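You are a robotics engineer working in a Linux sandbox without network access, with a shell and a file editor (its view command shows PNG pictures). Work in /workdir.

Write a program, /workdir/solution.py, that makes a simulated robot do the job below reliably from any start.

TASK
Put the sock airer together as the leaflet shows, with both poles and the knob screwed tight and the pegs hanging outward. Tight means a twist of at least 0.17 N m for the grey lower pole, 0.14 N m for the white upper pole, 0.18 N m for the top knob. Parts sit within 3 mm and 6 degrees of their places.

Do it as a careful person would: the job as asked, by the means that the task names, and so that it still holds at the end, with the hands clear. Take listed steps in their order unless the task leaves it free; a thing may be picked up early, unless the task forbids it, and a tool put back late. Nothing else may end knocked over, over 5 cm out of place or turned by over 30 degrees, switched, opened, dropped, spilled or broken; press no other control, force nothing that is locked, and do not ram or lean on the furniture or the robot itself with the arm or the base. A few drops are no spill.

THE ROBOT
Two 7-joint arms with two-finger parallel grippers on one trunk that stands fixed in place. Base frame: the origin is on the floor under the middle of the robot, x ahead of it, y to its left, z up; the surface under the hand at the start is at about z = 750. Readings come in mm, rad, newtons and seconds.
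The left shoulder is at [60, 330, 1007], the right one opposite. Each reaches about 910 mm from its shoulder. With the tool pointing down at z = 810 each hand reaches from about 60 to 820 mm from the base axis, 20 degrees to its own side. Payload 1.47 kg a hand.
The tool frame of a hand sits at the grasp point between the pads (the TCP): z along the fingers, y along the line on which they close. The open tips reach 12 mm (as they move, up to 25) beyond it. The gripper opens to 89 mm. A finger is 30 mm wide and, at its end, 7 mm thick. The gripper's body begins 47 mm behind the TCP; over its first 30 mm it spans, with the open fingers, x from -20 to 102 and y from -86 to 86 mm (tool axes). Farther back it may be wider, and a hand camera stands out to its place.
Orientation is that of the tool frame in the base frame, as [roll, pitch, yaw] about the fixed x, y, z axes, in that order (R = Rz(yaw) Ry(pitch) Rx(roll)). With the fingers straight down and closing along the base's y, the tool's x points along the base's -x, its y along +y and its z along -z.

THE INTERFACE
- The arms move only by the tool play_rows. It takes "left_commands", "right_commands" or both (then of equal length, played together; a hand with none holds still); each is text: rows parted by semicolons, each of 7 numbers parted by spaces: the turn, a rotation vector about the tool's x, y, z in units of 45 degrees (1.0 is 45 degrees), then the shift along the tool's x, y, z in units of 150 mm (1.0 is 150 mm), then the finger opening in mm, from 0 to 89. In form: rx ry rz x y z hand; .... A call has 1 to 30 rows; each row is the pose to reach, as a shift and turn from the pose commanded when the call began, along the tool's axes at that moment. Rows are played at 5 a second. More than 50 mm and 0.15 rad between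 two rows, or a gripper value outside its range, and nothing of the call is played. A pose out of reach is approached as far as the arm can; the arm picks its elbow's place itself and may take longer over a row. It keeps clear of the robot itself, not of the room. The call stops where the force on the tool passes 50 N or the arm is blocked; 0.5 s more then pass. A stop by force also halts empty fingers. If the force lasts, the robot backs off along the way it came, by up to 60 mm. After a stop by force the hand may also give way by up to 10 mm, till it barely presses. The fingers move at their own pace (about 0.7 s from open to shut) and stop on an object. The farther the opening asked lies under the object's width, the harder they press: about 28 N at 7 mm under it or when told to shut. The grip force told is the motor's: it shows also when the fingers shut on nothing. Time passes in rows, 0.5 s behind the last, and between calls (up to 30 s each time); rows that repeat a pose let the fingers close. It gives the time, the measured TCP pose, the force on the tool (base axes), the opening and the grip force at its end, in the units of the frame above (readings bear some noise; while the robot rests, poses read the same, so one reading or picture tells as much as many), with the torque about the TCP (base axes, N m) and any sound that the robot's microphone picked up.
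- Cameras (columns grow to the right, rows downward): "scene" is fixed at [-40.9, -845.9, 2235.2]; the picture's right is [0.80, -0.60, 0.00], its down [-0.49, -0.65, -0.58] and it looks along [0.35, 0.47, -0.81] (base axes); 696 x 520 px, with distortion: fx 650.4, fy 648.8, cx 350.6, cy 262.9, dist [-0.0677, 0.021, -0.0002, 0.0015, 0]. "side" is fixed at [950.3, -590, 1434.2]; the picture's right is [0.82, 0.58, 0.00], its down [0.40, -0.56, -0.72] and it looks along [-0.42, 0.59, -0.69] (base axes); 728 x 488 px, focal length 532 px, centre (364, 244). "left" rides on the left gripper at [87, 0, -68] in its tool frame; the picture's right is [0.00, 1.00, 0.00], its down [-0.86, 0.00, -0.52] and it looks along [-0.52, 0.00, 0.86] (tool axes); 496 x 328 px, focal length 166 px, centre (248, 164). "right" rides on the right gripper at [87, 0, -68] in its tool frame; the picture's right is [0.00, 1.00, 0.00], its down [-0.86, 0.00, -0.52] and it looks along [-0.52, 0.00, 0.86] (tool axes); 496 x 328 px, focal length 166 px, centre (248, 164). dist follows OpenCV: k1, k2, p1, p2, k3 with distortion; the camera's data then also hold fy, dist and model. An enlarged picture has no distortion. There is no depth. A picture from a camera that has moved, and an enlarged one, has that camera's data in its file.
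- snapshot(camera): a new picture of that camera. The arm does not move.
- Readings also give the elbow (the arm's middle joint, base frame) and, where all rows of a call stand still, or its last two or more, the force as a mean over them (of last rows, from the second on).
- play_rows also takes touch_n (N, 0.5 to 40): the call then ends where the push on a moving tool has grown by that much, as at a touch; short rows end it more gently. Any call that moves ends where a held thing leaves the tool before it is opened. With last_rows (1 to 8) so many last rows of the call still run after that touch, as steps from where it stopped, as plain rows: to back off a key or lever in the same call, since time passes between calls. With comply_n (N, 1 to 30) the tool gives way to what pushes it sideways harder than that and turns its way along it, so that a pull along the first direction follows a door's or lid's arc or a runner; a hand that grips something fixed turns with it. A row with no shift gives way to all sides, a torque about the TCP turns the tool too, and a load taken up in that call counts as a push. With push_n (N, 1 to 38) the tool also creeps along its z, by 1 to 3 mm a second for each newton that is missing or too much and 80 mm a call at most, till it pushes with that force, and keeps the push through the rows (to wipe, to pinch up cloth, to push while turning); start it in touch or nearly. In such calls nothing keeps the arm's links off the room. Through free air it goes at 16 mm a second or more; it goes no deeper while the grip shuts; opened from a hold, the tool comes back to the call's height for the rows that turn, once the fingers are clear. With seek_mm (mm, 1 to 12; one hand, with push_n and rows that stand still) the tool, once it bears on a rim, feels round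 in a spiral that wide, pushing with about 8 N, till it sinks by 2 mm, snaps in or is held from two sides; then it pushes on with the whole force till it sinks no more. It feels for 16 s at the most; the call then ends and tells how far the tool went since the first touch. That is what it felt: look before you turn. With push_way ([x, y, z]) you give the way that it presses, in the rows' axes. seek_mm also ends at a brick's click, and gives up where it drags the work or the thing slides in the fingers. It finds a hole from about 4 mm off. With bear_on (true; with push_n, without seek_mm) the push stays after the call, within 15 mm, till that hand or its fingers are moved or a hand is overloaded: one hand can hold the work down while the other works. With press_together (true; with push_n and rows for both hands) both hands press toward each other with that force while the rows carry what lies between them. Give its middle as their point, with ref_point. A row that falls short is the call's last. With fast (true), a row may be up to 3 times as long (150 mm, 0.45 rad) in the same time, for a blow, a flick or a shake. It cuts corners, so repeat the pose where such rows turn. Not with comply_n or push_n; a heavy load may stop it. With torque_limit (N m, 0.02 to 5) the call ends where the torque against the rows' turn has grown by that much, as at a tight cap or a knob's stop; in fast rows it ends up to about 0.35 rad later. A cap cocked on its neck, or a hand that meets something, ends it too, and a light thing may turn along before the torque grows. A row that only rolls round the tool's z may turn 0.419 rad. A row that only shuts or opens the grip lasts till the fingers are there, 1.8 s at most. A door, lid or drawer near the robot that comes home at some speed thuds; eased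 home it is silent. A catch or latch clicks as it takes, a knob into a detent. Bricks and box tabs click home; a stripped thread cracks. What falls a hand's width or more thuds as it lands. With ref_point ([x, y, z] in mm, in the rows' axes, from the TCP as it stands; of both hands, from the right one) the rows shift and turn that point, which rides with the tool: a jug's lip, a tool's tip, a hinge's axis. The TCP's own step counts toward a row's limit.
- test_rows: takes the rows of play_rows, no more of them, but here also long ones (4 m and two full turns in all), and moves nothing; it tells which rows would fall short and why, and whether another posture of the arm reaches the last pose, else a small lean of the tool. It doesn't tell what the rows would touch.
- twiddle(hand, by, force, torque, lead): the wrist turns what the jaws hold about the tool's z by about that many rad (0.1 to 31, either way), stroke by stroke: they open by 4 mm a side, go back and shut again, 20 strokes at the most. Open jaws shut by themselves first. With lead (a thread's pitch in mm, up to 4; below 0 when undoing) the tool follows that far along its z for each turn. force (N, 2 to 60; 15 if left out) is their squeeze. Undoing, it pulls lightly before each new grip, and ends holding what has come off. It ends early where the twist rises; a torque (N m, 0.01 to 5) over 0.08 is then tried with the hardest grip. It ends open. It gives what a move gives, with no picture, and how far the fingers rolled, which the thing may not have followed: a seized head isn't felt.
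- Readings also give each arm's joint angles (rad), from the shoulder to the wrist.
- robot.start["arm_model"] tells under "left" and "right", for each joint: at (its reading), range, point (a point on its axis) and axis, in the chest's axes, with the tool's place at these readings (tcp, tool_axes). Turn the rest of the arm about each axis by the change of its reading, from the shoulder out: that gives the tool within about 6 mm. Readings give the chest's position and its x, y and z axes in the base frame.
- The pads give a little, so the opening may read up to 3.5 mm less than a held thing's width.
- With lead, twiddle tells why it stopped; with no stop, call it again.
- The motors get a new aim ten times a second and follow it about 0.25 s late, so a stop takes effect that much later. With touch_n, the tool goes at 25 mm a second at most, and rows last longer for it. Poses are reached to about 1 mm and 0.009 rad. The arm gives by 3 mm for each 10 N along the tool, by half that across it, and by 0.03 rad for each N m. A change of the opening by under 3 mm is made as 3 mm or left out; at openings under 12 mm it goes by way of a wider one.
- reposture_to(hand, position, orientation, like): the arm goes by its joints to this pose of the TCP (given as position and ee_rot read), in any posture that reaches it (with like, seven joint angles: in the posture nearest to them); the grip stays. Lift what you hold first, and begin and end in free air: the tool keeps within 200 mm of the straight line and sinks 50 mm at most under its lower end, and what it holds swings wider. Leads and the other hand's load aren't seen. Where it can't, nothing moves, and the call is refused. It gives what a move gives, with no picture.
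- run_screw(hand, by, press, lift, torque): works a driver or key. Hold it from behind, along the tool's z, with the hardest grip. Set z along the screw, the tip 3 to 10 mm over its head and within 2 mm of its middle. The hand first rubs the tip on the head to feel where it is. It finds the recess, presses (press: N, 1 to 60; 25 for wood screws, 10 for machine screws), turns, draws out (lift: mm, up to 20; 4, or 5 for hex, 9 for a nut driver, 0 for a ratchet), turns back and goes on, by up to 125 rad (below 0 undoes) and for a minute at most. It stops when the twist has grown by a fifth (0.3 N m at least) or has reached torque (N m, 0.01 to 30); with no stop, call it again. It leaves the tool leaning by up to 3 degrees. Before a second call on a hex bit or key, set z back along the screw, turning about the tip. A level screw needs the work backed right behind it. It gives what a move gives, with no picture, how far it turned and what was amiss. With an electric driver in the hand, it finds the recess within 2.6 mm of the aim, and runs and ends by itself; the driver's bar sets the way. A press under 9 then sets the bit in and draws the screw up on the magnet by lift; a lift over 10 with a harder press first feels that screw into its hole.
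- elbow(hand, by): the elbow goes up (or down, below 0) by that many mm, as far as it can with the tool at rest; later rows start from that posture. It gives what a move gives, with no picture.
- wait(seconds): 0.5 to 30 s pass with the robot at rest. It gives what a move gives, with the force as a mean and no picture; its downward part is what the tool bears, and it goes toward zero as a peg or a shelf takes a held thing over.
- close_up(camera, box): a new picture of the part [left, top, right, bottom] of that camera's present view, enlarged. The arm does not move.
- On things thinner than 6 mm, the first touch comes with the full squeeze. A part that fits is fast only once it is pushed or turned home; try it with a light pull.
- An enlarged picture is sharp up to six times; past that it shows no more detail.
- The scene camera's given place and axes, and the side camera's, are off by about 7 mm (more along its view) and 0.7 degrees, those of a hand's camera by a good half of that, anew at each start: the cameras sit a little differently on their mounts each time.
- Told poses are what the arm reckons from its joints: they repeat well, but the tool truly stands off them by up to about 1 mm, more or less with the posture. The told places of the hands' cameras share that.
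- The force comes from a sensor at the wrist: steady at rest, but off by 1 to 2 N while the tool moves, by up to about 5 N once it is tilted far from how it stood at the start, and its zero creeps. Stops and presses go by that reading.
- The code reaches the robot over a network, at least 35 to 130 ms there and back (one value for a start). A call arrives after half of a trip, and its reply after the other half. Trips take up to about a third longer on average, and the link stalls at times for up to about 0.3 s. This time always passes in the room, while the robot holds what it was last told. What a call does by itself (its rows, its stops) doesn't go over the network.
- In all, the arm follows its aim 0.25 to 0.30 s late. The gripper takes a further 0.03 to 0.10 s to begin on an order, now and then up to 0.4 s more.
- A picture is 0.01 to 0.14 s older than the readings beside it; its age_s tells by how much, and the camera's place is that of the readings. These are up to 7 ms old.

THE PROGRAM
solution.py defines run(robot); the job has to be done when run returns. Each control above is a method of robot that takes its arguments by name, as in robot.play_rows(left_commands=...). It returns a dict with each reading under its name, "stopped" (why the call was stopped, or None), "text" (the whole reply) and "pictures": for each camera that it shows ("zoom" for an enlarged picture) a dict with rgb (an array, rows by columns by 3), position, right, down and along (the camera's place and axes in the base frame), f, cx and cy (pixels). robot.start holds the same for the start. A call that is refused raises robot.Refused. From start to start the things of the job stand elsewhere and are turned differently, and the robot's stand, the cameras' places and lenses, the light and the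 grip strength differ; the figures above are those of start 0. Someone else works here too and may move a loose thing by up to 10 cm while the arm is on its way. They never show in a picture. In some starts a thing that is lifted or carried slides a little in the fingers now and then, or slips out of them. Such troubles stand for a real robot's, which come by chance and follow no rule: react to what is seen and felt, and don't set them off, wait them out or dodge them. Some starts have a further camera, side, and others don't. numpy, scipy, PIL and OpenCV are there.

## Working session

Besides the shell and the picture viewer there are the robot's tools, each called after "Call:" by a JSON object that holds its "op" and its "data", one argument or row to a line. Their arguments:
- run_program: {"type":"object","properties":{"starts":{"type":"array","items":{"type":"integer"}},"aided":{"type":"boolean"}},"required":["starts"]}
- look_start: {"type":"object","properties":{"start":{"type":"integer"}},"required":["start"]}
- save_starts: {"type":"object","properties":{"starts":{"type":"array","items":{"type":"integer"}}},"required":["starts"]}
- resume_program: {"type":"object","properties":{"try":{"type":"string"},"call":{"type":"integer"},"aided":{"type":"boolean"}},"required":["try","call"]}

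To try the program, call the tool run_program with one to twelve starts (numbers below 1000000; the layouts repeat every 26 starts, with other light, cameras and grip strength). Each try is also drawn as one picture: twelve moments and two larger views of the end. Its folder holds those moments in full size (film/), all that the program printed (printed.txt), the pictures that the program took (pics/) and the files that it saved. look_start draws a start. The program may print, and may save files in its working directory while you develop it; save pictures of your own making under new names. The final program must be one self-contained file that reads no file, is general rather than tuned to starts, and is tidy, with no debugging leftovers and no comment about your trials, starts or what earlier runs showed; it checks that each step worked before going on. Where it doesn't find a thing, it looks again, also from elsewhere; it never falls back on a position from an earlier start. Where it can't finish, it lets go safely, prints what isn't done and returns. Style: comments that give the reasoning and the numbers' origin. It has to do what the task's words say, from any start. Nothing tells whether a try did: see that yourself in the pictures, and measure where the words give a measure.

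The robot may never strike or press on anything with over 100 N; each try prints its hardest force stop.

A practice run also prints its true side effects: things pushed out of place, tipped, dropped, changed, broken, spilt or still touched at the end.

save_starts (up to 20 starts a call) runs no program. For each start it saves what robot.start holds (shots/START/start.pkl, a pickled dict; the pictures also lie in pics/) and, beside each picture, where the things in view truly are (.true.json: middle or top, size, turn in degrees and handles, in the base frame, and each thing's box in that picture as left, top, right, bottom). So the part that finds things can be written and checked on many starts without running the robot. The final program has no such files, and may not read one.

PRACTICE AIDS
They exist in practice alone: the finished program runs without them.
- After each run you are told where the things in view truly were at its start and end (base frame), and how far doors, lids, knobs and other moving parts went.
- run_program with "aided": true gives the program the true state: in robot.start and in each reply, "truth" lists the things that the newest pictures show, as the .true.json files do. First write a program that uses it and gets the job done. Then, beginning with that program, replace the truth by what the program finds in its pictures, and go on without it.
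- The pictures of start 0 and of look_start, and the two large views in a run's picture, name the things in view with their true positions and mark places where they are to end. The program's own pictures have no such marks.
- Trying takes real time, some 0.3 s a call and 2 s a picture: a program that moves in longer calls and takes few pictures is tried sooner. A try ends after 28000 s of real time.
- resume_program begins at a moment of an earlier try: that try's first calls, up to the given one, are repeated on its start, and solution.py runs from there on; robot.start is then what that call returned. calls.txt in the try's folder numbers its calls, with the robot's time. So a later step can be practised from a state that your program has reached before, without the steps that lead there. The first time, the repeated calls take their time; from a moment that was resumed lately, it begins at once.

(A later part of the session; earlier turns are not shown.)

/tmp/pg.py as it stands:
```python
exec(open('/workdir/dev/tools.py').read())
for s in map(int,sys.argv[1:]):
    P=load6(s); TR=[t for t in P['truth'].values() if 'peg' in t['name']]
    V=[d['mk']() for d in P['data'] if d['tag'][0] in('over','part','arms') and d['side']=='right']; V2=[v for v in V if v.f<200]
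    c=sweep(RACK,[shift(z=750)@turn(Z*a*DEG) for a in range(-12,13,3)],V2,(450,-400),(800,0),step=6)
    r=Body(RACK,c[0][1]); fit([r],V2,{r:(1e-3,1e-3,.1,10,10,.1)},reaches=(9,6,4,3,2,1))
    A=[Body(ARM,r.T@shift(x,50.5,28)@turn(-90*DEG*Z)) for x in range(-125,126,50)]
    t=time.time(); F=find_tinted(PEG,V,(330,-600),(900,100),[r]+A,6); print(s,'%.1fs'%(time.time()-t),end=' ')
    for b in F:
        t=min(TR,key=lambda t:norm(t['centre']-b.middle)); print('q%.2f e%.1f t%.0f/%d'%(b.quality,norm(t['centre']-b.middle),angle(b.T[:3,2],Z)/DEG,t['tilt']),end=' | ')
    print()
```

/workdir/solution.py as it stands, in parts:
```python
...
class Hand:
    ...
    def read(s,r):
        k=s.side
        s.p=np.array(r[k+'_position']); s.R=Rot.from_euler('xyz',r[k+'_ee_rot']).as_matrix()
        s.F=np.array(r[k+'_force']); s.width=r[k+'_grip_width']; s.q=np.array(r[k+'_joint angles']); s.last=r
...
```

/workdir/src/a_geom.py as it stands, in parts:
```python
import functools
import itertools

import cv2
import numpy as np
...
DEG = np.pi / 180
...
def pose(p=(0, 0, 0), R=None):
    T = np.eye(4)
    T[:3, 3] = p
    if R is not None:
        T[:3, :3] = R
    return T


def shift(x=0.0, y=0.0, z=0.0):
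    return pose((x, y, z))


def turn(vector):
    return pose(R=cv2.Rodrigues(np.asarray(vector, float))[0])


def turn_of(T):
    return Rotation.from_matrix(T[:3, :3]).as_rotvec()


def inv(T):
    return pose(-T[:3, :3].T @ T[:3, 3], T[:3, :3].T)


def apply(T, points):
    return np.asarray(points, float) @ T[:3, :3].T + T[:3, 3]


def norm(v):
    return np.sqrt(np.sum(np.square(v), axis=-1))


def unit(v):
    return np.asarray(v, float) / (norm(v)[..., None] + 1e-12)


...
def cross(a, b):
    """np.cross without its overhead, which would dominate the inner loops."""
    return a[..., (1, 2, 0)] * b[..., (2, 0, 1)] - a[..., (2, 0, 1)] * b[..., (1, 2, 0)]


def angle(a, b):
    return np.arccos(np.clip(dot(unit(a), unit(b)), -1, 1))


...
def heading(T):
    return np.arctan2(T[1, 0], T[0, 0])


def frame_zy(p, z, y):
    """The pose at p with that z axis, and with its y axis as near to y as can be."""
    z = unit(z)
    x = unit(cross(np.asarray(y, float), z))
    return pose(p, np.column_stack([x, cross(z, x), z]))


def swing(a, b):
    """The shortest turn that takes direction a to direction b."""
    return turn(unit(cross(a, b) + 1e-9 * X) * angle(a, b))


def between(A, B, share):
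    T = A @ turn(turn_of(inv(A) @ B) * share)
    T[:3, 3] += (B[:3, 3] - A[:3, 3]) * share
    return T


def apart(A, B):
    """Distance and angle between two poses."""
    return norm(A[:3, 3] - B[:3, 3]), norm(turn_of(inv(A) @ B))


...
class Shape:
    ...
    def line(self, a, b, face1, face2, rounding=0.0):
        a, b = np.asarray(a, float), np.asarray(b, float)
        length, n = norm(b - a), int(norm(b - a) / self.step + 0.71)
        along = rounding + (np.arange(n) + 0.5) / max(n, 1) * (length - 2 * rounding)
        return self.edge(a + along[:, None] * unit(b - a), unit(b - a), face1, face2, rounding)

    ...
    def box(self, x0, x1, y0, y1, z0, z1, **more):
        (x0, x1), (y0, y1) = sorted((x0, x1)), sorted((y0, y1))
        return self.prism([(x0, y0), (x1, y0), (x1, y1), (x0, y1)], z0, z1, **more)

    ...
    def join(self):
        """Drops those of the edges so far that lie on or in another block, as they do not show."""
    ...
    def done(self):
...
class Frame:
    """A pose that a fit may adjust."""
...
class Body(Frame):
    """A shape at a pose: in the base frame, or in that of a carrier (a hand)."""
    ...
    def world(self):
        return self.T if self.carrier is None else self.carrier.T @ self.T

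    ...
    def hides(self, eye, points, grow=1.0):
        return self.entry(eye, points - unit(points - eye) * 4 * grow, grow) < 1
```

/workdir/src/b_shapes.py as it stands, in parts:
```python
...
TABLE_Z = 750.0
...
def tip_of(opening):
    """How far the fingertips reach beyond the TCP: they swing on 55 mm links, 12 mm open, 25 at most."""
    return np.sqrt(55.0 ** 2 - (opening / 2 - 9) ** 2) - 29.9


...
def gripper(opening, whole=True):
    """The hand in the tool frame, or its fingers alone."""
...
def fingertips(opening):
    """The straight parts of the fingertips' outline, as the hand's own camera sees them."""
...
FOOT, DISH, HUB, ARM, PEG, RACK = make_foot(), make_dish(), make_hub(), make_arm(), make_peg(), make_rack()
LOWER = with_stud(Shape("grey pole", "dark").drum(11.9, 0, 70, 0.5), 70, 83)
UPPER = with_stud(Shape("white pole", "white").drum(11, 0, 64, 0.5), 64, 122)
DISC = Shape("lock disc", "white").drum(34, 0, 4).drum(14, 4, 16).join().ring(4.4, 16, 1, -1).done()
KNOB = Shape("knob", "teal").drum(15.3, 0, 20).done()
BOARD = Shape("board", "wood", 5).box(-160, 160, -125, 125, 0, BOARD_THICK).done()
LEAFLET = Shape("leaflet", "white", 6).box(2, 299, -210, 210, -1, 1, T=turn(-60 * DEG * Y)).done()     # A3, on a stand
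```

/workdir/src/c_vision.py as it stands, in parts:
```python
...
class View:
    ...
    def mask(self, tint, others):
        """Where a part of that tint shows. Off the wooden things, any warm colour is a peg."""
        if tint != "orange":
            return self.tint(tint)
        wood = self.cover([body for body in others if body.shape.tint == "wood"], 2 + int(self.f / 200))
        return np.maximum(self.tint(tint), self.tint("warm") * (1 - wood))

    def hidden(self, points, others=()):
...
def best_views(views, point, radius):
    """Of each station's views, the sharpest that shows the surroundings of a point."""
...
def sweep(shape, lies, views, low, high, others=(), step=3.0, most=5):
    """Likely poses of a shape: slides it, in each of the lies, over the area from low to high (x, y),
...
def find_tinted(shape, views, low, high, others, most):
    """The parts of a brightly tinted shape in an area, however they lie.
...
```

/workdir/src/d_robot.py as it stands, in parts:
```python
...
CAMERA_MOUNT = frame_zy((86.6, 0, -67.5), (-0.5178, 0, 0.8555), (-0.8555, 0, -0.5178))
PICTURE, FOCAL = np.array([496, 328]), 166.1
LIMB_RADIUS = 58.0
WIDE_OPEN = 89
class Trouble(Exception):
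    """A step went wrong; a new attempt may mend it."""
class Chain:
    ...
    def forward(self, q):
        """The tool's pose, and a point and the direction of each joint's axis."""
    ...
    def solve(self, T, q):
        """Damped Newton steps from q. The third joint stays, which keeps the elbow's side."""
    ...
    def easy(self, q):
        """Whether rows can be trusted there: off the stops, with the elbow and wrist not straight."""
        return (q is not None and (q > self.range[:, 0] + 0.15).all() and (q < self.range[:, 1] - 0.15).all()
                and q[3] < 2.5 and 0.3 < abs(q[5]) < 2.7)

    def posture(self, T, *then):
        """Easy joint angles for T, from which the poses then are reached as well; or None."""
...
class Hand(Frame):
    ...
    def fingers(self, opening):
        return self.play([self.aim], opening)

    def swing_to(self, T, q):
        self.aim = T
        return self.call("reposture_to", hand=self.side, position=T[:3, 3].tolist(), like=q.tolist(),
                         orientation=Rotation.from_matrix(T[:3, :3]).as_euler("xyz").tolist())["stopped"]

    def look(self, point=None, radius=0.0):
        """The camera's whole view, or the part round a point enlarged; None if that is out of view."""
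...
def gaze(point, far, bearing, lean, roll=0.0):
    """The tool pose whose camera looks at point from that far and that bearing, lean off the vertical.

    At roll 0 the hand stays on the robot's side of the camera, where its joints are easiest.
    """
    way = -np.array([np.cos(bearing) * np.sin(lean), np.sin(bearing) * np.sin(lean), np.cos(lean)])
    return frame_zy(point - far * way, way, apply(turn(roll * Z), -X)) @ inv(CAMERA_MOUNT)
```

```bash
cd /workdir && python - <<'E'
s=open('src/c_vision.py').read()
s=s.replace('''        """Where a part of that tint shows. Off the wooden things, any warm colour is a peg."""''','''        """Where a part of that tint shows. Off the boards, a warm patch is a peg unless it is wide: the floor."""''')
s=s.replace('''        return np.maximum(self.tint(tint), self.tint("warm") * (1 - wood))
''','''        n = int(22 * self.f / max(self.eye[2] - TABLE_Z, 150))
        floor = cv2.dilate(cv2.erode(self.tint("warm") * (1 - wood) * (1 - self.tint(tint)), np.ones((n, n))),
                           np.ones((2 * n, 2 * n)))
        return np.maximum(self.tint(tint), self.tint("warm") * (1 - wood) * (floor < 0.3))
''')
open('src/c_vision.py','w').write(s)
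E
python /tmp/pg.py 3 5
cat > src/e_scene.py <<'E'
# ----------------------------------------------------------------------------------------
# The scene: what stands where, and how the hands get about in it and look at it.
# ----------------------------------------------------------------------------------------
STATION_SLACK = (2e-4, 0.4)     # rad and mm by which a hand stands off its told pose


class Scene:
    def __init__(self, robot):
        self.left, self.right = self.hands = Hand(robot, "left"), Hand(robot, "right")
        self.left.other, self.right.other = self.right, self.left
        self.fixtures, self.loose, self.fitted = [], [], []
        self.airer = Frame(np.eye(4))       # the foot's middle; it turns with the hub

    @property
    def bodies(self):
        return self.fixtures + self.loose + self.fitted

    def obstacles(self, hand, but=()):
        """All that a hand may meet or that may block its view, the other hand included."""
        return [body for body in (*self.bodies, hand.other.body, hand.other.held) if body and body not in but]

    # -- clearance --
    @staticmethod
    def gap(movers, obstacles, far=30.0, enough=-1.0):
        """The least distance of the movers from the table and the obstacles; the search ends under enough."""
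        gap = min(far, *(apply(mover.world, mover.shape.corners)[:, 2].min() - TABLE_Z for mover in movers))
        for mover, body in itertools.product(movers, obstacles):
            if gap < enough:
                break
            gap = min(gap, mover.gap(body, max(gap, 1.0)))
        return gap

    def limb_gap(self, hand, q, with_other=True):
        limbs = hand.chain.limbs(q)
        gaps = [limbs[:, 2].min() - TABLE_Z] + [body.distance(limbs, 120).min() for body in self.bodies
                                                if body.shape.radius > 40]
        if with_other:
            theirs, mine = hand.other.limbs, Body(gripper(round(hand.width)), hand.chain.forward(q)[0])
            gaps += [norm(limbs[:, None] - theirs).min() - LIMB_RADIUS, hand.other.body.distance(limbs, 120).min(),
                     mine.distance(theirs, 120).min()]
        return min(gaps) - LIMB_RADIUS

    def hand_gap(self, hand, q, far, with_other=True, enough=-1.0):
        """The clearance of an arm, its hand and what that holds at these joint angles."""
        T = hand.chain.forward(q)[0]
        movers = [Body(hand.body.shape, T)] + ([Body(hand.held.shape, T @ hand.held.T)] if hand.held else [])
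        gap = self.gap(movers, self.obstacles(hand) if with_other else self.bodies, far, enough)
        return gap if gap < enough else min(gap, self.limb_gap(hand, q, with_other))

    # -- getting about --
    def route(self, hand, T, q, with_other=True):
        """Legs (pose, joints) that lead to T, each straight in the joints, as low as is clear; or None."""
        ends = [(end, self.hand_gap(hand, joints, 25, with_other)) for end, joints in ((hand.T, hand.q), (T, q))]

        @functools.cache
        def stop(end, lift):
            place, joints = ((hand.T, hand.q), (T, q), (hand.home, hand.chain.posture(hand.home)))[end]
            inward = unit((hand.chain.points[1] - place[:3, 3]) * (1, 1, 0))
            for back in (0, 60, 140) if lift else ():
                raised = pose(lift * Z + back * inward) @ place
                if hand.chain.easy(solved := hand.chain.solve(raised, joints)):
                    return raised, solved
            return None if lift else (place, joints)

        @functools.cache
        def clear(a, b):
            if not (stop(*a) and stop(*b)):
                return False
            (A, qa), (B, qb) = stop(*a), stop(*b)
            n = int((apart(A, B)[0] + 150 * np.abs(qb - qa).max()) / 25) + 2
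            for share in sorted(np.arange(1, n + 1) / n, key=lambda share: abs(share - 0.5)):
                joints = qa + (qb - qa) * share
                place = hand.chain.forward(joints)[0]
                # Near an end that is itself cramped, the way need only open out.
                need = min(22, *(gap - 4 + 0.1 * apart(place, end)[0] for end, gap in ends))
                astray = apart(place, between(A, B, share))[0] > 170 or place[2, 3] < min(A[2, 3], B[2, 3]) - 40
                if astray or self.hand_gap(hand, joints, 25, with_other, need) < need:
                    return False
            return True

        lifts = sorted(itertools.product((0, 50, 110, 180, 270), repeat=2), key=sum)
        for via, (first, last) in itertools.product(([], [(2, 0)]), lifts):
            stops = list(dict.fromkeys([(0, 0), (0, first), *via, (1, last), (1, 0)]))
            if all(clear(a, b) for a, b in zip(stops, stops[1:])):
                return [stop(*key) for key in stops[1:]]
        return None

    def travel(self, hand, T, q=None):
        """Takes the hand through free air to T, after sending the other one home if it is in the way."""
        q = hand.chain.posture(T) if q is None else q
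        if q is None:
            raise Trouble("a pose is out of reach")
        if np.abs(q - hand.q).max() < 0.02:
            return
        legs = self.hand_gap(hand, q, 25) >= self.hand_gap(hand, q, 25, False) or hand.other.held
        legs = legs and self.route(hand, T, q)
        if not legs and T is not hand.home and apart(hand.other.T, hand.other.home)[0] > 10:
            self.travel(hand.other, hand.other.home)
            legs = self.route(hand, T, q)
        if not legs:
            raise Trouble(f"no clear way for the {hand.side} hand")
        for place, joints in legs:
            try:
                stopped = hand.swing_to(place, joints)
            except hand.robot.Refused:
                note("refused", place[:3, 3], hand.q, joints)  #DEV
                hand.aim, began = hand.T, hand.q
                stopped = any(hand.line(hand.chain.forward(began + (joints - began) * k / 4)[0]) for k in (1, 2, 3))
                stopped = stopped or hand.line(place)
            if stopped:
                raise Trouble(f"the {hand.side} hand was stopped on its way: {stopped}")

    # -- looking --
    def viewpoint(self, hand, point, far, apart_from=(), but=(), leans=(12, 30, 45), spread=50):
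        """Takes the camera to the nearest clear view of point that is spread degrees off the eyes given."""
        choices = [hand.T] + [gaze(point, far + more, bearing * DEG, lean * DEG, roll * DEG) for more in (0, 70)
                              for bearing in range(0, 360, 30) for lean in leans for roll in (0, 60, -60)]

        def cost(T):
            camera = T @ hand.mount.T
            sight = camera[:3, 3] - point
            crowded = sum(max(0, spread - angle(sight, eye - point) / DEG) for eye in apart_from)
            aside = max(0, angle(-sight, camera[:3, 2]) / DEG - 30) + max(0, min(leans) - angle(sight, Z) / DEG)
            distance, turned = apart(hand.T, T)
            return 12 * (crowded + aside) + 2 * max(0, norm(sight) - far) + distance / 2 + 70 * turned + 60 * (distance > 1)

        blockers = self.obstacles(hand, but)
        for T in sorted(choices, key=cost):
            eye = apply(T, hand.mount.T[:3, 3])
            if any(body.hides(eye, point[None], 2).any() for body in (*blockers, Body(gripper(round(hand.width), False), T))):
                continue
            if norm(np.linspace(eye, point, 12)[:, None] - hand.other.limbs).min() < LIMB_RADIUS:
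                continue
            if T is hand.T:
                return True
            q = hand.chain.posture(T)
            if q is not None and self.hand_gap(hand, q, 35, enough=30) >= 30 and self.route(hand, T, q):
                self.travel(hand, T, q)
                return True
        return False

    def look_round(self, hand, point, radius, count, far=230, but=(), **more):
        """Enlarged views of a point from several sides."""
        views = []
        for _ in range(count):
            if self.viewpoint(hand, point, far, [view.eye for view in views], but, **more):
                views += filter(None, [hand.look(point, radius)])
        return views

    def overview(self, hand, eye, lean):
        """A wide view from about that place, leaning forward by lean degrees; None if there is no getting there."""
        for more in ((0, 0, 0), (-30, 0, 40), (-70, 0, 80), (-120, 0, 110)):
            T = gaze(np.add(eye, more), 0, np.pi, lean * DEG)
            q = hand.chain.posture(T)
            if q is not None and self.hand_gap(hand, q, 35, False) >= 30:
                self.travel(hand, T, q)
                return hand.look()
        return None


E
cat > dev/debug.py <<'E'
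import sys, time, pickle, os
np.set_printoptions(precision=2, suppress=True, linewidth=200)
_LOG = open('log.txt', 'w', buffering=1); _T0 = time.time(); _CLOCK = [0, 0]; _KEPT = []
def _fmt(a):
    if isinstance(a, (float, np.floating)): return '%.2f' % a
    if isinstance(a, np.ndarray) and a.shape == (4, 4): return 'T(%s %s)' % (a[:3, 3], (turn_of(a) / DEG).round(1))
    if isinstance(a, Body): return '<%s %s tilt%.1f yaw%.1f q%.2f>' % (a.shape.name, a.world[:3, 3].round(1), angle(a.world[:3, 2], Z) / DEG, heading(a.world) / DEG, a.quality)
    return str(a)
def note(*a): print('[%d %.0f %.0f p%d]' % (_CLOCK[1], _CLOCK[0], time.process_time(), len(_KEPT)), *map(_fmt, a), file=_LOG)
def trace(hand, control, arguments, reply):
    _CLOCK[0] = reply['clock']; _CLOCK[1] += 1
    text = [l for l in reply['text'].split('\n') if l.strip() and not l.startswith(('left_', 'right_', 'chest', 'clock', 'truth'))]
    opts = {k: v for k, v in arguments.items() if k not in ('hand', 'position', 'orientation', 'like', 'left_commands', 'right_commands')}
    note('   .', hand.side[0], control[:4], opts or '', hand.T[:3, 3], 'e', (hand.T - hand.aim)[:3, 3].round(1), 'F', hand.force, 'M', hand.torque, 'w', hand.width, reply[hand.side + '_grip_force'], 'q', hand.q.round(1), *text)
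def keep(hand, picture, view):
    _CLOCK[1] += 1; view.number = len(_KEPT)
    _KEPT.append(1)
    S = globals().get('_SCENE')
    state = [(b.shape.name, b.world, b.quality) for b in (S.bodies + [h.held for h in S.hands if h.held])] if S else []
    with open('views.pkl', 'ab') as f:
        pickle.dump(dict(side=hand.side, jpg=cv2.imencode('.jpg', picture['rgb'], [cv2.IMWRITE_JPEG_QUALITY, 97, cv2.IMWRITE_JPEG_SAMPLING_FACTOR, cv2.IMWRITE_JPEG_SAMPLING_FACTOR_444])[1], pic={k: v for k, v in picture.items() if k != 'rgb'}, station=view.station.T, sid=id(view.station),
                         mount=hand.mount.T, gains=hand.gains, w=hand.width, other=(hand.other.T, hand.other.width), state=state, call=_CLOCK[1]), f)
E
cat > build.py <<'E'
"""build.py [main.py] -> dev build with debug; build.py final -> tidy build"""
import sys,glob
final=sys.argv[1:]==['final']
text=''.join(open(f).read() for f in sorted(glob.glob('/workdir/src/[a-z]_*.py')))
if final: text=''.join(l for l in text.splitlines(True) if not l.rstrip().endswith('#DEV')).rstrip()+'\n'
else: text+='\n'+open('/workdir/dev/debug.py').read()+''.join(open(f).read() for f in sys.argv[1:])
compile(text,'solution.py','exec'); open('/workdir/solution.py','w').write(text); print(len(text.splitlines()),'lines')
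E
df -h /workdir | tail -1; du -sh runs; ls runs/006_start0; head -5 runs/006_start0/calls.txt
```

```text
3 5.6s q0.54 e7.1 t94/86 | q0.94 e2.3 t67/66 | q0.90 e1.3 t85/86 | q0.68 e3.6 t90/86 | q0.95 e0.9 t56/56 | q0.64 e218.9 t64/66 | 
5 5.0s q0.86 e1.3 t86/86 | q0.67 e0.4 t84/86 | q0.55 e1.2 t75/86 | q0.59 e0.9 t77/86 | q0.90 e0.6 t66/66 | q0.91 e0.8 t86/86 | 
/dev/vda        252G  2.0G   80G   3% /
624M	runs
calls.txt
data.pkl
film
film.png
log.txt
pics
printed.txt
solution.py
1 1.2 s play_rows
2 4.8 s reposture_to
3 5.7 s play_rows
4 9.1 s reposture_to
5 11.6 s reposture_to
```

```bash
cd /workdir && python - <<'E'
s=open('src/d_robot.py').read()
s=s.replace('''    return frame_zy(point - far * way, way, apply(turn(roll * Z), -X)) @ inv(CAMERA_MOUNT)
''','''    return pose(point - far * way) @ swing(-Z, way) @ turn(roll * Z) @ LOOKING_DOWN
''').replace('''PICTURE, FOCAL =''','''LOOKING_DOWN = frame_zy((0, 0, 0), -Z, -X) @ inv(CAMERA_MOUNT)
PICTURE, FOCAL =''')
open('src/d_robot.py','w').write(s)
s=open('src/e_scene.py').read()
s=s.replace("for roll in (0, 60, -60)]","for roll in range(0, 360, 60)]")
open('src/e_scene.py','w').write(s)
s=open('src/b_shapes.py').read()
s=s.rstrip()+'''
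# Room to keep out of: the trolley behind the board and the laundry behind the rack, from their middles.
TROLLEY = Shape("trolley", step=20).box(150, 600, 130, 520, 0, 800, edges=False).done()
LAUNDRY = Shape("laundry", step=20).box(175, 600, -700, -245, 0, 110, edges=False).done()


'''
open('src/b_shapes.py','w').write(s)
s=open('src/a_geom.py').read()
s=s.replace('''    return norm(A[:3, 3] - B[:3, 3]), norm(turn_of(inv(A) @ B))''','''    return math.dist(A[:3, 3], B[:3, 3]), math.acos(min(1, max(-1, (np.vdot(A[:3, :3], B[:3, :3]) - 1) / 2)))''').replace("import itertools\n","import itertools\nimport math\n")
open('src/a_geom.py','w').write(s)
E
cat > src/f_grasps.py <<'E'
# ----------------------------------------------------------------------------------------
# The ways to hold each part. A final grasp is one with which the part can be fitted; from
# any other, the part is passed to the other hand or set down and taken anew.
# ----------------------------------------------------------------------------------------
class Grasp:
    def __init__(self, T, width, cost, final):
        self.T, self.width, self.cost, self.final = T, width, cost, final


def pinch(point, closing, tilt, depth, width, cost=0.0, final=False, aside=0.0, yaws=(0,)):
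    """Grasps from the part's top, tilted about the closing line, with the tips depth beyond point."""
    approach = apply(turn(unit(closing) * tilt * DEG), unit(closing * closing[2] - Z))
    tcp = point + approach * (depth - tip_of(width)) + aside * cross(closing, approach)
    return [Grasp(turn(yaw * DEG * Z) @ frame_zy(tcp, approach, k * closing), width, cost, final)
            for yaw in yaws for k in (1, -1)]


def round_pinches(width, *ways):
    """Grasps all round a round part; each way is a height on its axis, tilts, depth, cost and finality."""
    return [grasp for height, tilts, depth, cost, final in ways for tilt in tilts
            for grasp in pinch(height * Z, Y, tilt, depth, width, cost, final, yaws=range(0, 360 if tilt % 180 else 180, 15))]


@functools.cache
def grasps_of(shape):
    if shape is FOOT:       # by the stud; the pads' lower corner stays 2 mm over the plate
        return round_pinches(8, *[(16, [t], -16 * np.tan(t * DEG), t / 30, True) for t in (0, 12, 24)])
    if shape is DISH:       # wider than the hand opens: by the wall, which leans out
        across = apply(turn(DISH_LEAN * Y), X)
        return (pinch(np.array([59.4, 0, 18]), across, 0, 11.5, 3, 0, True, yaws=range(0, 360, 15))
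                + pinch(np.array([59.4, 0, 18]), across, 20, 6, 3, 1, True, yaws=range(0, 360, 15))
                + pinch(np.array([59.4, 0, 18]), across, -20, 6, 3, 1, True, yaws=range(0, 360, 15)))
    if shape is LOWER:
        return round_pinches(23.8, (70, [0], 28, 0, True), (50, [25, 45], 12, 0, False), (18, [70, 90, 120], 9, 0, False))
    if shape is UPPER:      # its rod ends 3 mm short of the palm
        return round_pinches(22, (64, [0], 11, 0, True), (40, [45], 10, 0, False), (18, [70, 90, 120], 8, 0, False))
    if shape is HUB:
        return round_pinches(80, (28, [0], 18, 0, True), (28, [20], 12, 1, True))
    if shape is DISC:
        return round_pinches(28, (16, [0], 10.5, 0, True))
    if shape is KNOB:
        return round_pinches(30.4, (20, [0], 15, 0, True))
    if shape is ARM:        # across the bar, between the rack's two rails
        return [grasp for x, more in ((44, 0), (52, 0.5)) for tilt in (0, 20, -20, 35, -35)
                for grasp in pinch(np.array([x, 0, 5]), Y, tilt, 8, 8, more + abs(tilt) / 30, True)]
    return peg_grasps()


DISH_LEAN = 14 * DEG


E
cat > src/g_survey.py <<'E'
# ----------------------------------------------------------------------------------------
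# Finding things.
# ----------------------------------------------------------------------------------------
FLAT = (1e-4, 1e-4, 0.1, 10, 10, 0.1)       # how a thing that stands on the table is free to move


def white_balance(rgb):
    """Gains that turn the table grey: it makes up most of the pixels that are nearly so."""
    pixels = rgb[40:200, 100:400].reshape(-1, 3).astype(float) + 1
    pixels = pixels[(pixels.min(1) > 0.72 * pixels.max(1)) & (pixels.mean(1) > min(60, np.median(pixels)))]
    return 1 / np.median(pixels / pixels.mean(1)[:, None], 0) if len(pixels) else 1.0


def find_flat(shape, views, low, high, yaws=(0,), step=6.0, others=()):
    """The likeliest place of a thing that stands on the table."""
    lies = [shift(z=TABLE_Z) @ turn(yaw * DEG * Z) for yaw in yaws]
    guesses = [Body(shape, T) for _, T in sweep(shape, lies, views, low, high, others, step, most=3)]
    for body in guesses:
        fit([body], views, {body: FLAT}, (12, 9, 6, 4, 3, 2), others)
    return max(guesses, key=lambda body: body.quality)


class Survey(Scene):
    def overviews(self, hand, y, aside=0.0):
        """Views over one hand's half of the table from three places, each with enlarged tiles."""
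        views = []
        for x, out, z, lean in ((470, 130, 1100, 14), (620, 280, 1080, 0), (450, 400, 1100, 14)):
            wide = self.overview(hand, (x - aside, y + hand.sign * (out + aside), z), lean)
            if wide:
                views += filter(None, [wide] + [hand.look((x, y + hand.sign * 270, TABLE_Z), 135) for x in (470, 700)])
        return views

    def find_fixtures(self):
        views = []
        for hand in self.hands:
            hand.line(shift(z=max(0, 1090 - hand.T[2, 3])) @ hand.T)
            self.travel(hand, hand.home)
        for hand in self.hands:
            hand.gains = white_balance(self.overview(hand, (440, 170 * hand.sign, 1120), 25).rgb)
            views.append(hand.look())
        foot = find_flat(FOOT, views, (400, -300), (850, 300), step=5)
        x, y = foot.T[:2, 3]
        leaflet = find_flat(LEAFLET, views, (650, y - 250), (1000, y + 250), range(-32, 33, 4))
        board = find_flat(BOARD, views[:1], (420, y + 150), (750, y + 450), range(-12, 13, 3))
        rack = find_flat(RACK, views[1:], (420, y - 350), (750, y - 80), range(-12, 13, 3))
        self.fixtures = [leaflet, board, rack, Body(TROLLEY, pose(board.T[:3, 3])), Body(LAUNDRY, pose(rack.T[:3, 3]))]
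        self.airer.T = pose(foot.T[:3, 3])
        self.fitted = [Body(FOOT, np.eye(4), self.airer)]
        note(foot, *self.fixtures)  #DEV
        return views

    def calibrate(self):
        """Finds how the cameras sit on the hands, from views of the foot and of the fingertips."""
        foot, views, tips = self.fitted[0], [], []
        for hand in self.hands:
            for roll, bearing, lean in ((0, 180, 45), (-110, 120, 35), (-50, 180, 8), (50, 240, 45), (110, 190, 30)):
                for less in (1, 0.7, 0.4):
                    T = gaze(foot.middle, 280 - 40 * less, np.pi + hand.sign * less * (bearing - 180) * DEG,
                             (35 + less * (lean - 35)) * DEG, hand.sign * roll * less * DEG)
                    q = hand.chain.posture(T)
                    if q is not None and self.hand_gap(hand, q, 60, False) >= 50 and T[2, 3] > 905:
                        self.travel(hand, T, q)
                        views += [hand.look(foot.middle, 85), hand.look(foot.middle, 20)]
                        break
            self.overview(hand, foot.middle + (-170, 0, 290), 0)
            for opening, sides in ((30, [0]), (WIDE_OPEN, [-47, 47])):
                hand.fingers(opening)
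                seen = [hand.look(apply(hand.T, (0, y, tip_of(opening) - 14)), 26) for y in sides]
                for view in seen:
                    view.own, view.station = [], Frame(shift(1e4 * (1 + len(tips))))
                    tips.append(Body(fingertips(hand.width), view.station.T))
                views += seen
        free = {hand.mount: (0.005, 2.5) for hand in self.hands} | {self.airer: (1e-4, 1e-4, 1e-4, 10, 10, 0.3)}
        free |= {view.station: STATION_SLACK for view in views if view.own}
        fit([foot, *tips], views, free, (10, 8, 6, 4, 3, 2, 1.5, 1, 1, 0.7))
        note("calibrated", len(views), foot, [round(b.quality, 2) for b in tips], *[inv(CAMERA_MOUNT) @ h.mount.T for h in self.hands])  #DEV

    def find_standing(self, shape, views, low, high):
        others = [body for body in self.loose + self.fitted]
        guesses = [Body(shape, T) for _, T in sweep(shape, [shift(z=TABLE_Z + 5)], views, low, high, others, most=4)]
        for body in guesses:
            fit([body], best_views(views, body.middle, shape.radius), {body: (0.1, 5)}, (6, 4, 3, 2, 1, 1), self.bodies)
        note(shape.name, *guesses)  #DEV
        return max(guesses, key=lambda body: body.quality, default=None)


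E
cat > dev/x1.py <<'E'
def truth(robot):
    T={}
    for c in ('left','right','scene'):
        for t in robot.snapshot(camera=c).get('truth',[]): T[(t['name'],tuple(t['centre']))]=t
        _CLOCK[1]+=1
    return list(T.values())
def save(S,tag):
    B=lambda L:[(b.shape.name,b.T,b.quality) for b in L]
    pickle.dump(dict(fix=B(S.fixtures),loose=B(S.loose),fitted=B(S.fitted),airer=S.airer.T,hands=[(h.mount.T,h.gains,h.opening,B([h.held] if h.held else [])) for h in S.hands],call=_CLOCK[1]),open(f'state_{tag}.pkl','wb')); note('SAVED',tag)
def run(robot):
    global _SCENE
    S=_SCENE=Survey(robot)
    V=S.find_fixtures(); y=S.airer.T[1,3]
    VL=S.overviews(S.left,y); VR=S.overviews(S.right,y)
    S.calibrate()
    for b,v in zip(S.fixtures,(V+VL+VR,VL,VR)): fit([b],[x for x in v if x.f<200],{b:FLAT},(9,6,4,3,2,1)); note(b)
    for sh in (DISH,HUB,DISC,KNOB,LOWER,UPPER):
        S.loose.append(S.find_standing(sh,[v for v in VL if v.f<200],(320,y+40),(900,y+480)))
    rack=S.fixtures[2]
    for x in range(-125,126,50):
        b=Body(ARM,rack.T@shift(x,50.5,28)@turn(-90*DEG*Z)); fit([b],best_views(VR,b.middle,50),{b:(.1,5)},(8,6,4,3,2,1,1),S.bodies); S.loose.append(b); note(b)
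    S.loose+=find_tinted(PEG,VR,(330,y-520),(900,y),S.bodies,6); note(*S.loose[-6:])
    TR=truth(robot)
    for b in S.loose+S.fitted:
        if TR: t=min(TR,key=lambda t:norm(t['centre']-b.middle)); note('truth',b.shape.name,t['name'],b.middle-t['centre'],t['tilt'],angle(b.T[:3,2],Z)/DEG,b.quality)
    save(S,'survey')
E
python build.py dev/x1.py && python -c "import solution" && rm -f log.txt
```

```text
1234 lines
```

Call:
{"op": "run_program", "data": {
  "starts": [0,1,7],
  "aided": true
}}

```text
start 0: the program crashed; ended at 9 s after 4 calls; force stops 0; side effects: none; picture: runs/007_start0/film.png
truly, at the start (base frame, mm): airer foot middle [586.0, 25.0, 767.0], turned -131.0 degrees; drip dish middle [663.0, 355.0, 767.0], turned 90.0 degrees; slotted hub middle [525.0, 329.0, 772.0], turned 76.0 degrees; lock disc middle [408.0, 238.0, 765.0], turned 127.0 degrees; airer arm middle [450.0, -171.0, 781.0], turned -90.0 degrees; hanging peg middle [452.0, -368.0, 758.0], turned 163.0 degrees; airer arm middle [500.0, -171.0, 781.0], turned -90.0 degrees; hanging peg middle [480.0, -351.0, 764.0], turned 28.0 degrees; airer arm middle [550.0, -171.0, 781.0], turned -90.0 degrees; hanging peg middle [530.0, -270.0, 764.0], turned 93.0 degrees; airer arm middle [600.0, -171.0, 781.0], turned -90.0 degrees; hanging peg middle [598.0, -265.0, 764.0], turned 132.0 degrees; airer arm middle [650.0, -171.0, 781.0], turned -90.0 degrees; hanging peg middle [765.0, -290.0, 758.0], turned -93.0 degrees; airer arm middle [700.0, -171.0, 781.0], turned -90.0 degrees; hanging peg middle [749.0, -177.0, 763.0], turned -35.0 degrees
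truly, at the end (base frame, mm): airer foot middle [586.0, 25.0, 767.0], turned -131.0 degrees; drip dish middle [663.0, 355.0, 767.0], turned 90.0 degrees; slotted hub middle [525.0, 329.0, 772.0], turned 76.0 degrees; lock disc middle [408.0, 238.0, 765.0], turned 127.0 degrees; airer arm middle [450.0, -171.0, 781.0], turned -90.0 degrees; hanging peg middle [452.0, -368.0, 758.0], turned 163.0 degrees; airer arm middle [500.0, -171.0, 781.0], turned -90.0 degrees; hanging peg middle [480.0, -351.0, 764.0], turned 28.0 degrees; airer arm middle [550.0, -171.0, 781.0], turned -90.0 degrees; hanging peg middle [530.0, -270.0, 764.0], turned 93.0 degrees; airer arm middle [600.0, -171.0, 781.0], turned -90.0 degrees; hanging peg middle [598.0, -265.0, 764.0], turned 132.0 degrees; airer arm middle [650.0, -171.0, 781.0], turned -90.0 degrees; hanging peg middle [765.0, -290.0, 758.0], turned -93.0 degrees; airer arm middle [700.0, -171.0, 781.0], turned -90.0 degrees; hanging peg middle [749.0, -177.0, 763.0], turned -35.0 degrees
Traceback (most recent call last):
  File "solution.py", line 1221, in run
    V=S.find_fixtures(); y=S.airer.T[1,3]
  File "solution.py", line 1138, in find_fixtures
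    hand.gains = white_balance(self.overview(hand, (440, 170 * hand.sign, 1120), 25).rgb)
                               ^^^^^^^^^^^^^^^^^^^^^^^^^^^^^^^^^^^^^^^^^^^^^^^^^^^^^^^^^
AttributeError: 'NoneType' object has no attribute 'rgb'

start 1: the program crashed; ended at 9 s after 4 calls; force stops 0; side effects: none; picture: runs/007_start1/film.png
truly, at the start (base frame, mm): airer foot middle [677.0, 2.0, 767.0], turned -16.0 degrees; drip dish middle [693.0, 289.0, 767.0], turned 161.0 degrees; slotted hub middle [470.0, 336.0, 772.0], turned -7.0 degrees; lock disc middle [479.0, 185.0, 766.0], turned 14.0 degrees; airer arm middle [455.0, -177.0, 781.0], turned -95.0 degrees; hanging peg middle [481.0, -379.0, 761.0], turned 146.0 degrees; airer arm middle [505.0, -181.0, 781.0], turned -95.0 degrees; hanging peg middle [552.0, -399.0, 756.0], turned 106.0 degrees; airer arm middle [555.0, -185.0, 781.0], turned -95.0 degrees; hanging peg middle [407.0, -250.0, 762.0], turned -98.0 degrees; airer arm middle [605.0, -189.0, 781.0], turned -95.0 degrees; hanging peg middle [608.0, -385.0, 761.0], turned 59.0 degrees; airer arm middle [655.0, -194.0, 781.0], turned -95.0 degrees; hanging peg middle [740.0, -262.0, 762.0], turned -46.0 degrees; airer arm middle [701.0, -197.0, 781.0], turned -102.0 degrees; hanging peg middle [774.0, -181.0, 758.0], turned 179.0 degrees
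truly, at the end (base frame, mm): airer foot middle [677.0, 2.0, 767.0], turned -16.0 degrees; drip dish middle [693.0, 289.0, 767.0], turned 161.0 degrees; slotted hub middle [470.0, 336.0, 772.0], turned -7.0 degrees; lock disc middle [479.0, 185.0, 766.0], turned 14.0 degrees; airer arm middle [455.0, -177.0, 781.0], turned -95.0 degrees; hanging peg middle [481.0, -379.0, 761.0], turned 146.0 degrees; airer arm middle [505.0, -181.0, 781.0], turned -95.0 degrees; hanging peg middle [552.0, -399.0, 756.0], turned 106.0 degrees; airer arm middle [555.0, -185.0, 781.0], turned -95.0 degrees; hanging peg middle [407.0, -250.0, 762.0], turned -98.0 degrees; airer arm middle [605.0, -189.0, 781.0], turned -95.0 degrees; hanging peg middle [608.0, -385.0, 761.0], turned 59.0 degrees; airer arm middle [655.0, -194.0, 781.0], turned -95.0 degrees; hanging peg middle [740.0, -262.0, 762.0], turned -46.0 degrees; airer arm middle [701.0, -197.0, 781.0], turned -102.0 degrees; hanging peg middle [774.0, -181.0, 758.0], turned 179.0 degrees
Traceback (most recent call last):
  File "solution.py", line 1221, in run
    V=S.find_fixtures(); y=S.airer.T[1,3]
  File "solution.py", line 1138, in find_fixtures
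    hand.gains = white_balance(self.overview(hand, (440, 170 * hand.sign, 1120), 25).rgb)
                               ^^^^^^^^^^^^^^^^^^^^^^^^^^^^^^^^^^^^^^^^^^^^^^^^^^^^^^^^^
AttributeError: 'NoneType' object has no attribute 'rgb'

start 7: the program crashed; ended at 10 s after 4 calls; force stops 0; side effects: none; picture: runs/007_start7/film.png
truly, at the start (base frame, mm): airer foot middle [724.0, 111.0, 767.0], turned 106.0 degrees; drip dish middle [758.0, 411.0, 767.0], turned -130.0 degrees; slotted hub middle [577.0, 484.0, 772.0], turned 95.0 degrees; lock disc middle [527.0, 250.0, 766.0], turned 67.0 degrees; airer arm middle [500.0, -121.0, 781.0], turned -90.0 degrees; hanging peg middle [482.0, -203.0, 764.0], turned -174.0 degrees; airer arm middle [550.0, -121.0, 781.0], turned -90.0 degrees; hanging peg middle [471.0, -330.0, 758.0], turned -8.0 degrees; airer arm middle [600.0, -121.0, 781.0], turned -90.0 degrees; hanging peg middle [537.0, -337.0, 758.0], turned 106.0 degrees; airer arm middle [650.0, -121.0, 781.0], turned -90.0 degrees; hanging peg middle [746.0, -296.0, 765.0], turned 157.0 degrees; airer arm middle [700.0, -121.0, 781.0], turned -90.0 degrees; hanging peg middle [789.0, -251.0, 764.0], turned -57.0 degrees; airer arm middle [750.0, -121.0, 781.0], turned -90.0 degrees; hanging peg middle [847.0, -243.0, 758.0], turned 150.0 degrees
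truly, at the end (base frame, mm): airer foot middle [724.0, 111.0, 767.0], turned 106.0 degrees; drip dish middle [758.0, 411.0, 767.0], turned -130.0 degrees; slotted hub middle [577.0, 484.0, 772.0], turned 95.0 degrees; lock disc middle [527.0, 250.0, 766.0], turned 67.0 degrees; airer arm middle [500.0, -121.0, 781.0], turned -90.0 degrees; hanging peg middle [482.0, -203.0, 764.0], turned -174.0 degrees; airer arm middle [550.0, -121.0, 781.0], turned -90.0 degrees; hanging peg middle [471.0, -330.0, 758.0], turned -8.0 degrees; airer arm middle [600.0, -121.0, 781.0], turned -90.0 degrees; hanging peg middle [537.0, -337.0, 758.0], turned 106.0 degrees; airer arm middle [650.0, -121.0, 781.0], turned -90.0 degrees; hanging peg middle [746.0, -296.0, 765.0], turned 157.0 degrees; airer arm middle [700.0, -121.0, 781.0], turned -90.0 degrees; hanging peg middle [789.0, -251.0, 764.0], turned -57.0 degrees; airer arm middle [750.0, -121.0, 781.0], turned -90.0 degrees; hanging peg middle [847.0, -243.0, 758.0], turned 150.0 degrees
Traceback (most recent call last):
  File "solution.py", line 1221, in run
    V=S.find_fixtures(); y=S.airer.T[1,3]
  File "solution.py", line 1138, in find_fixtures
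    hand.gains = white_balance(self.overview(hand, (440, 170 * hand.sign, 1120), 25).rgb)
                               ^^^^^^^^^^^^^^^^^^^^^^^^^^^^^^^^^^^^^^^^^^^^^^^^^^^^^^^^^
AttributeError: 'NoneType' object has no attribute 'rgb'
```

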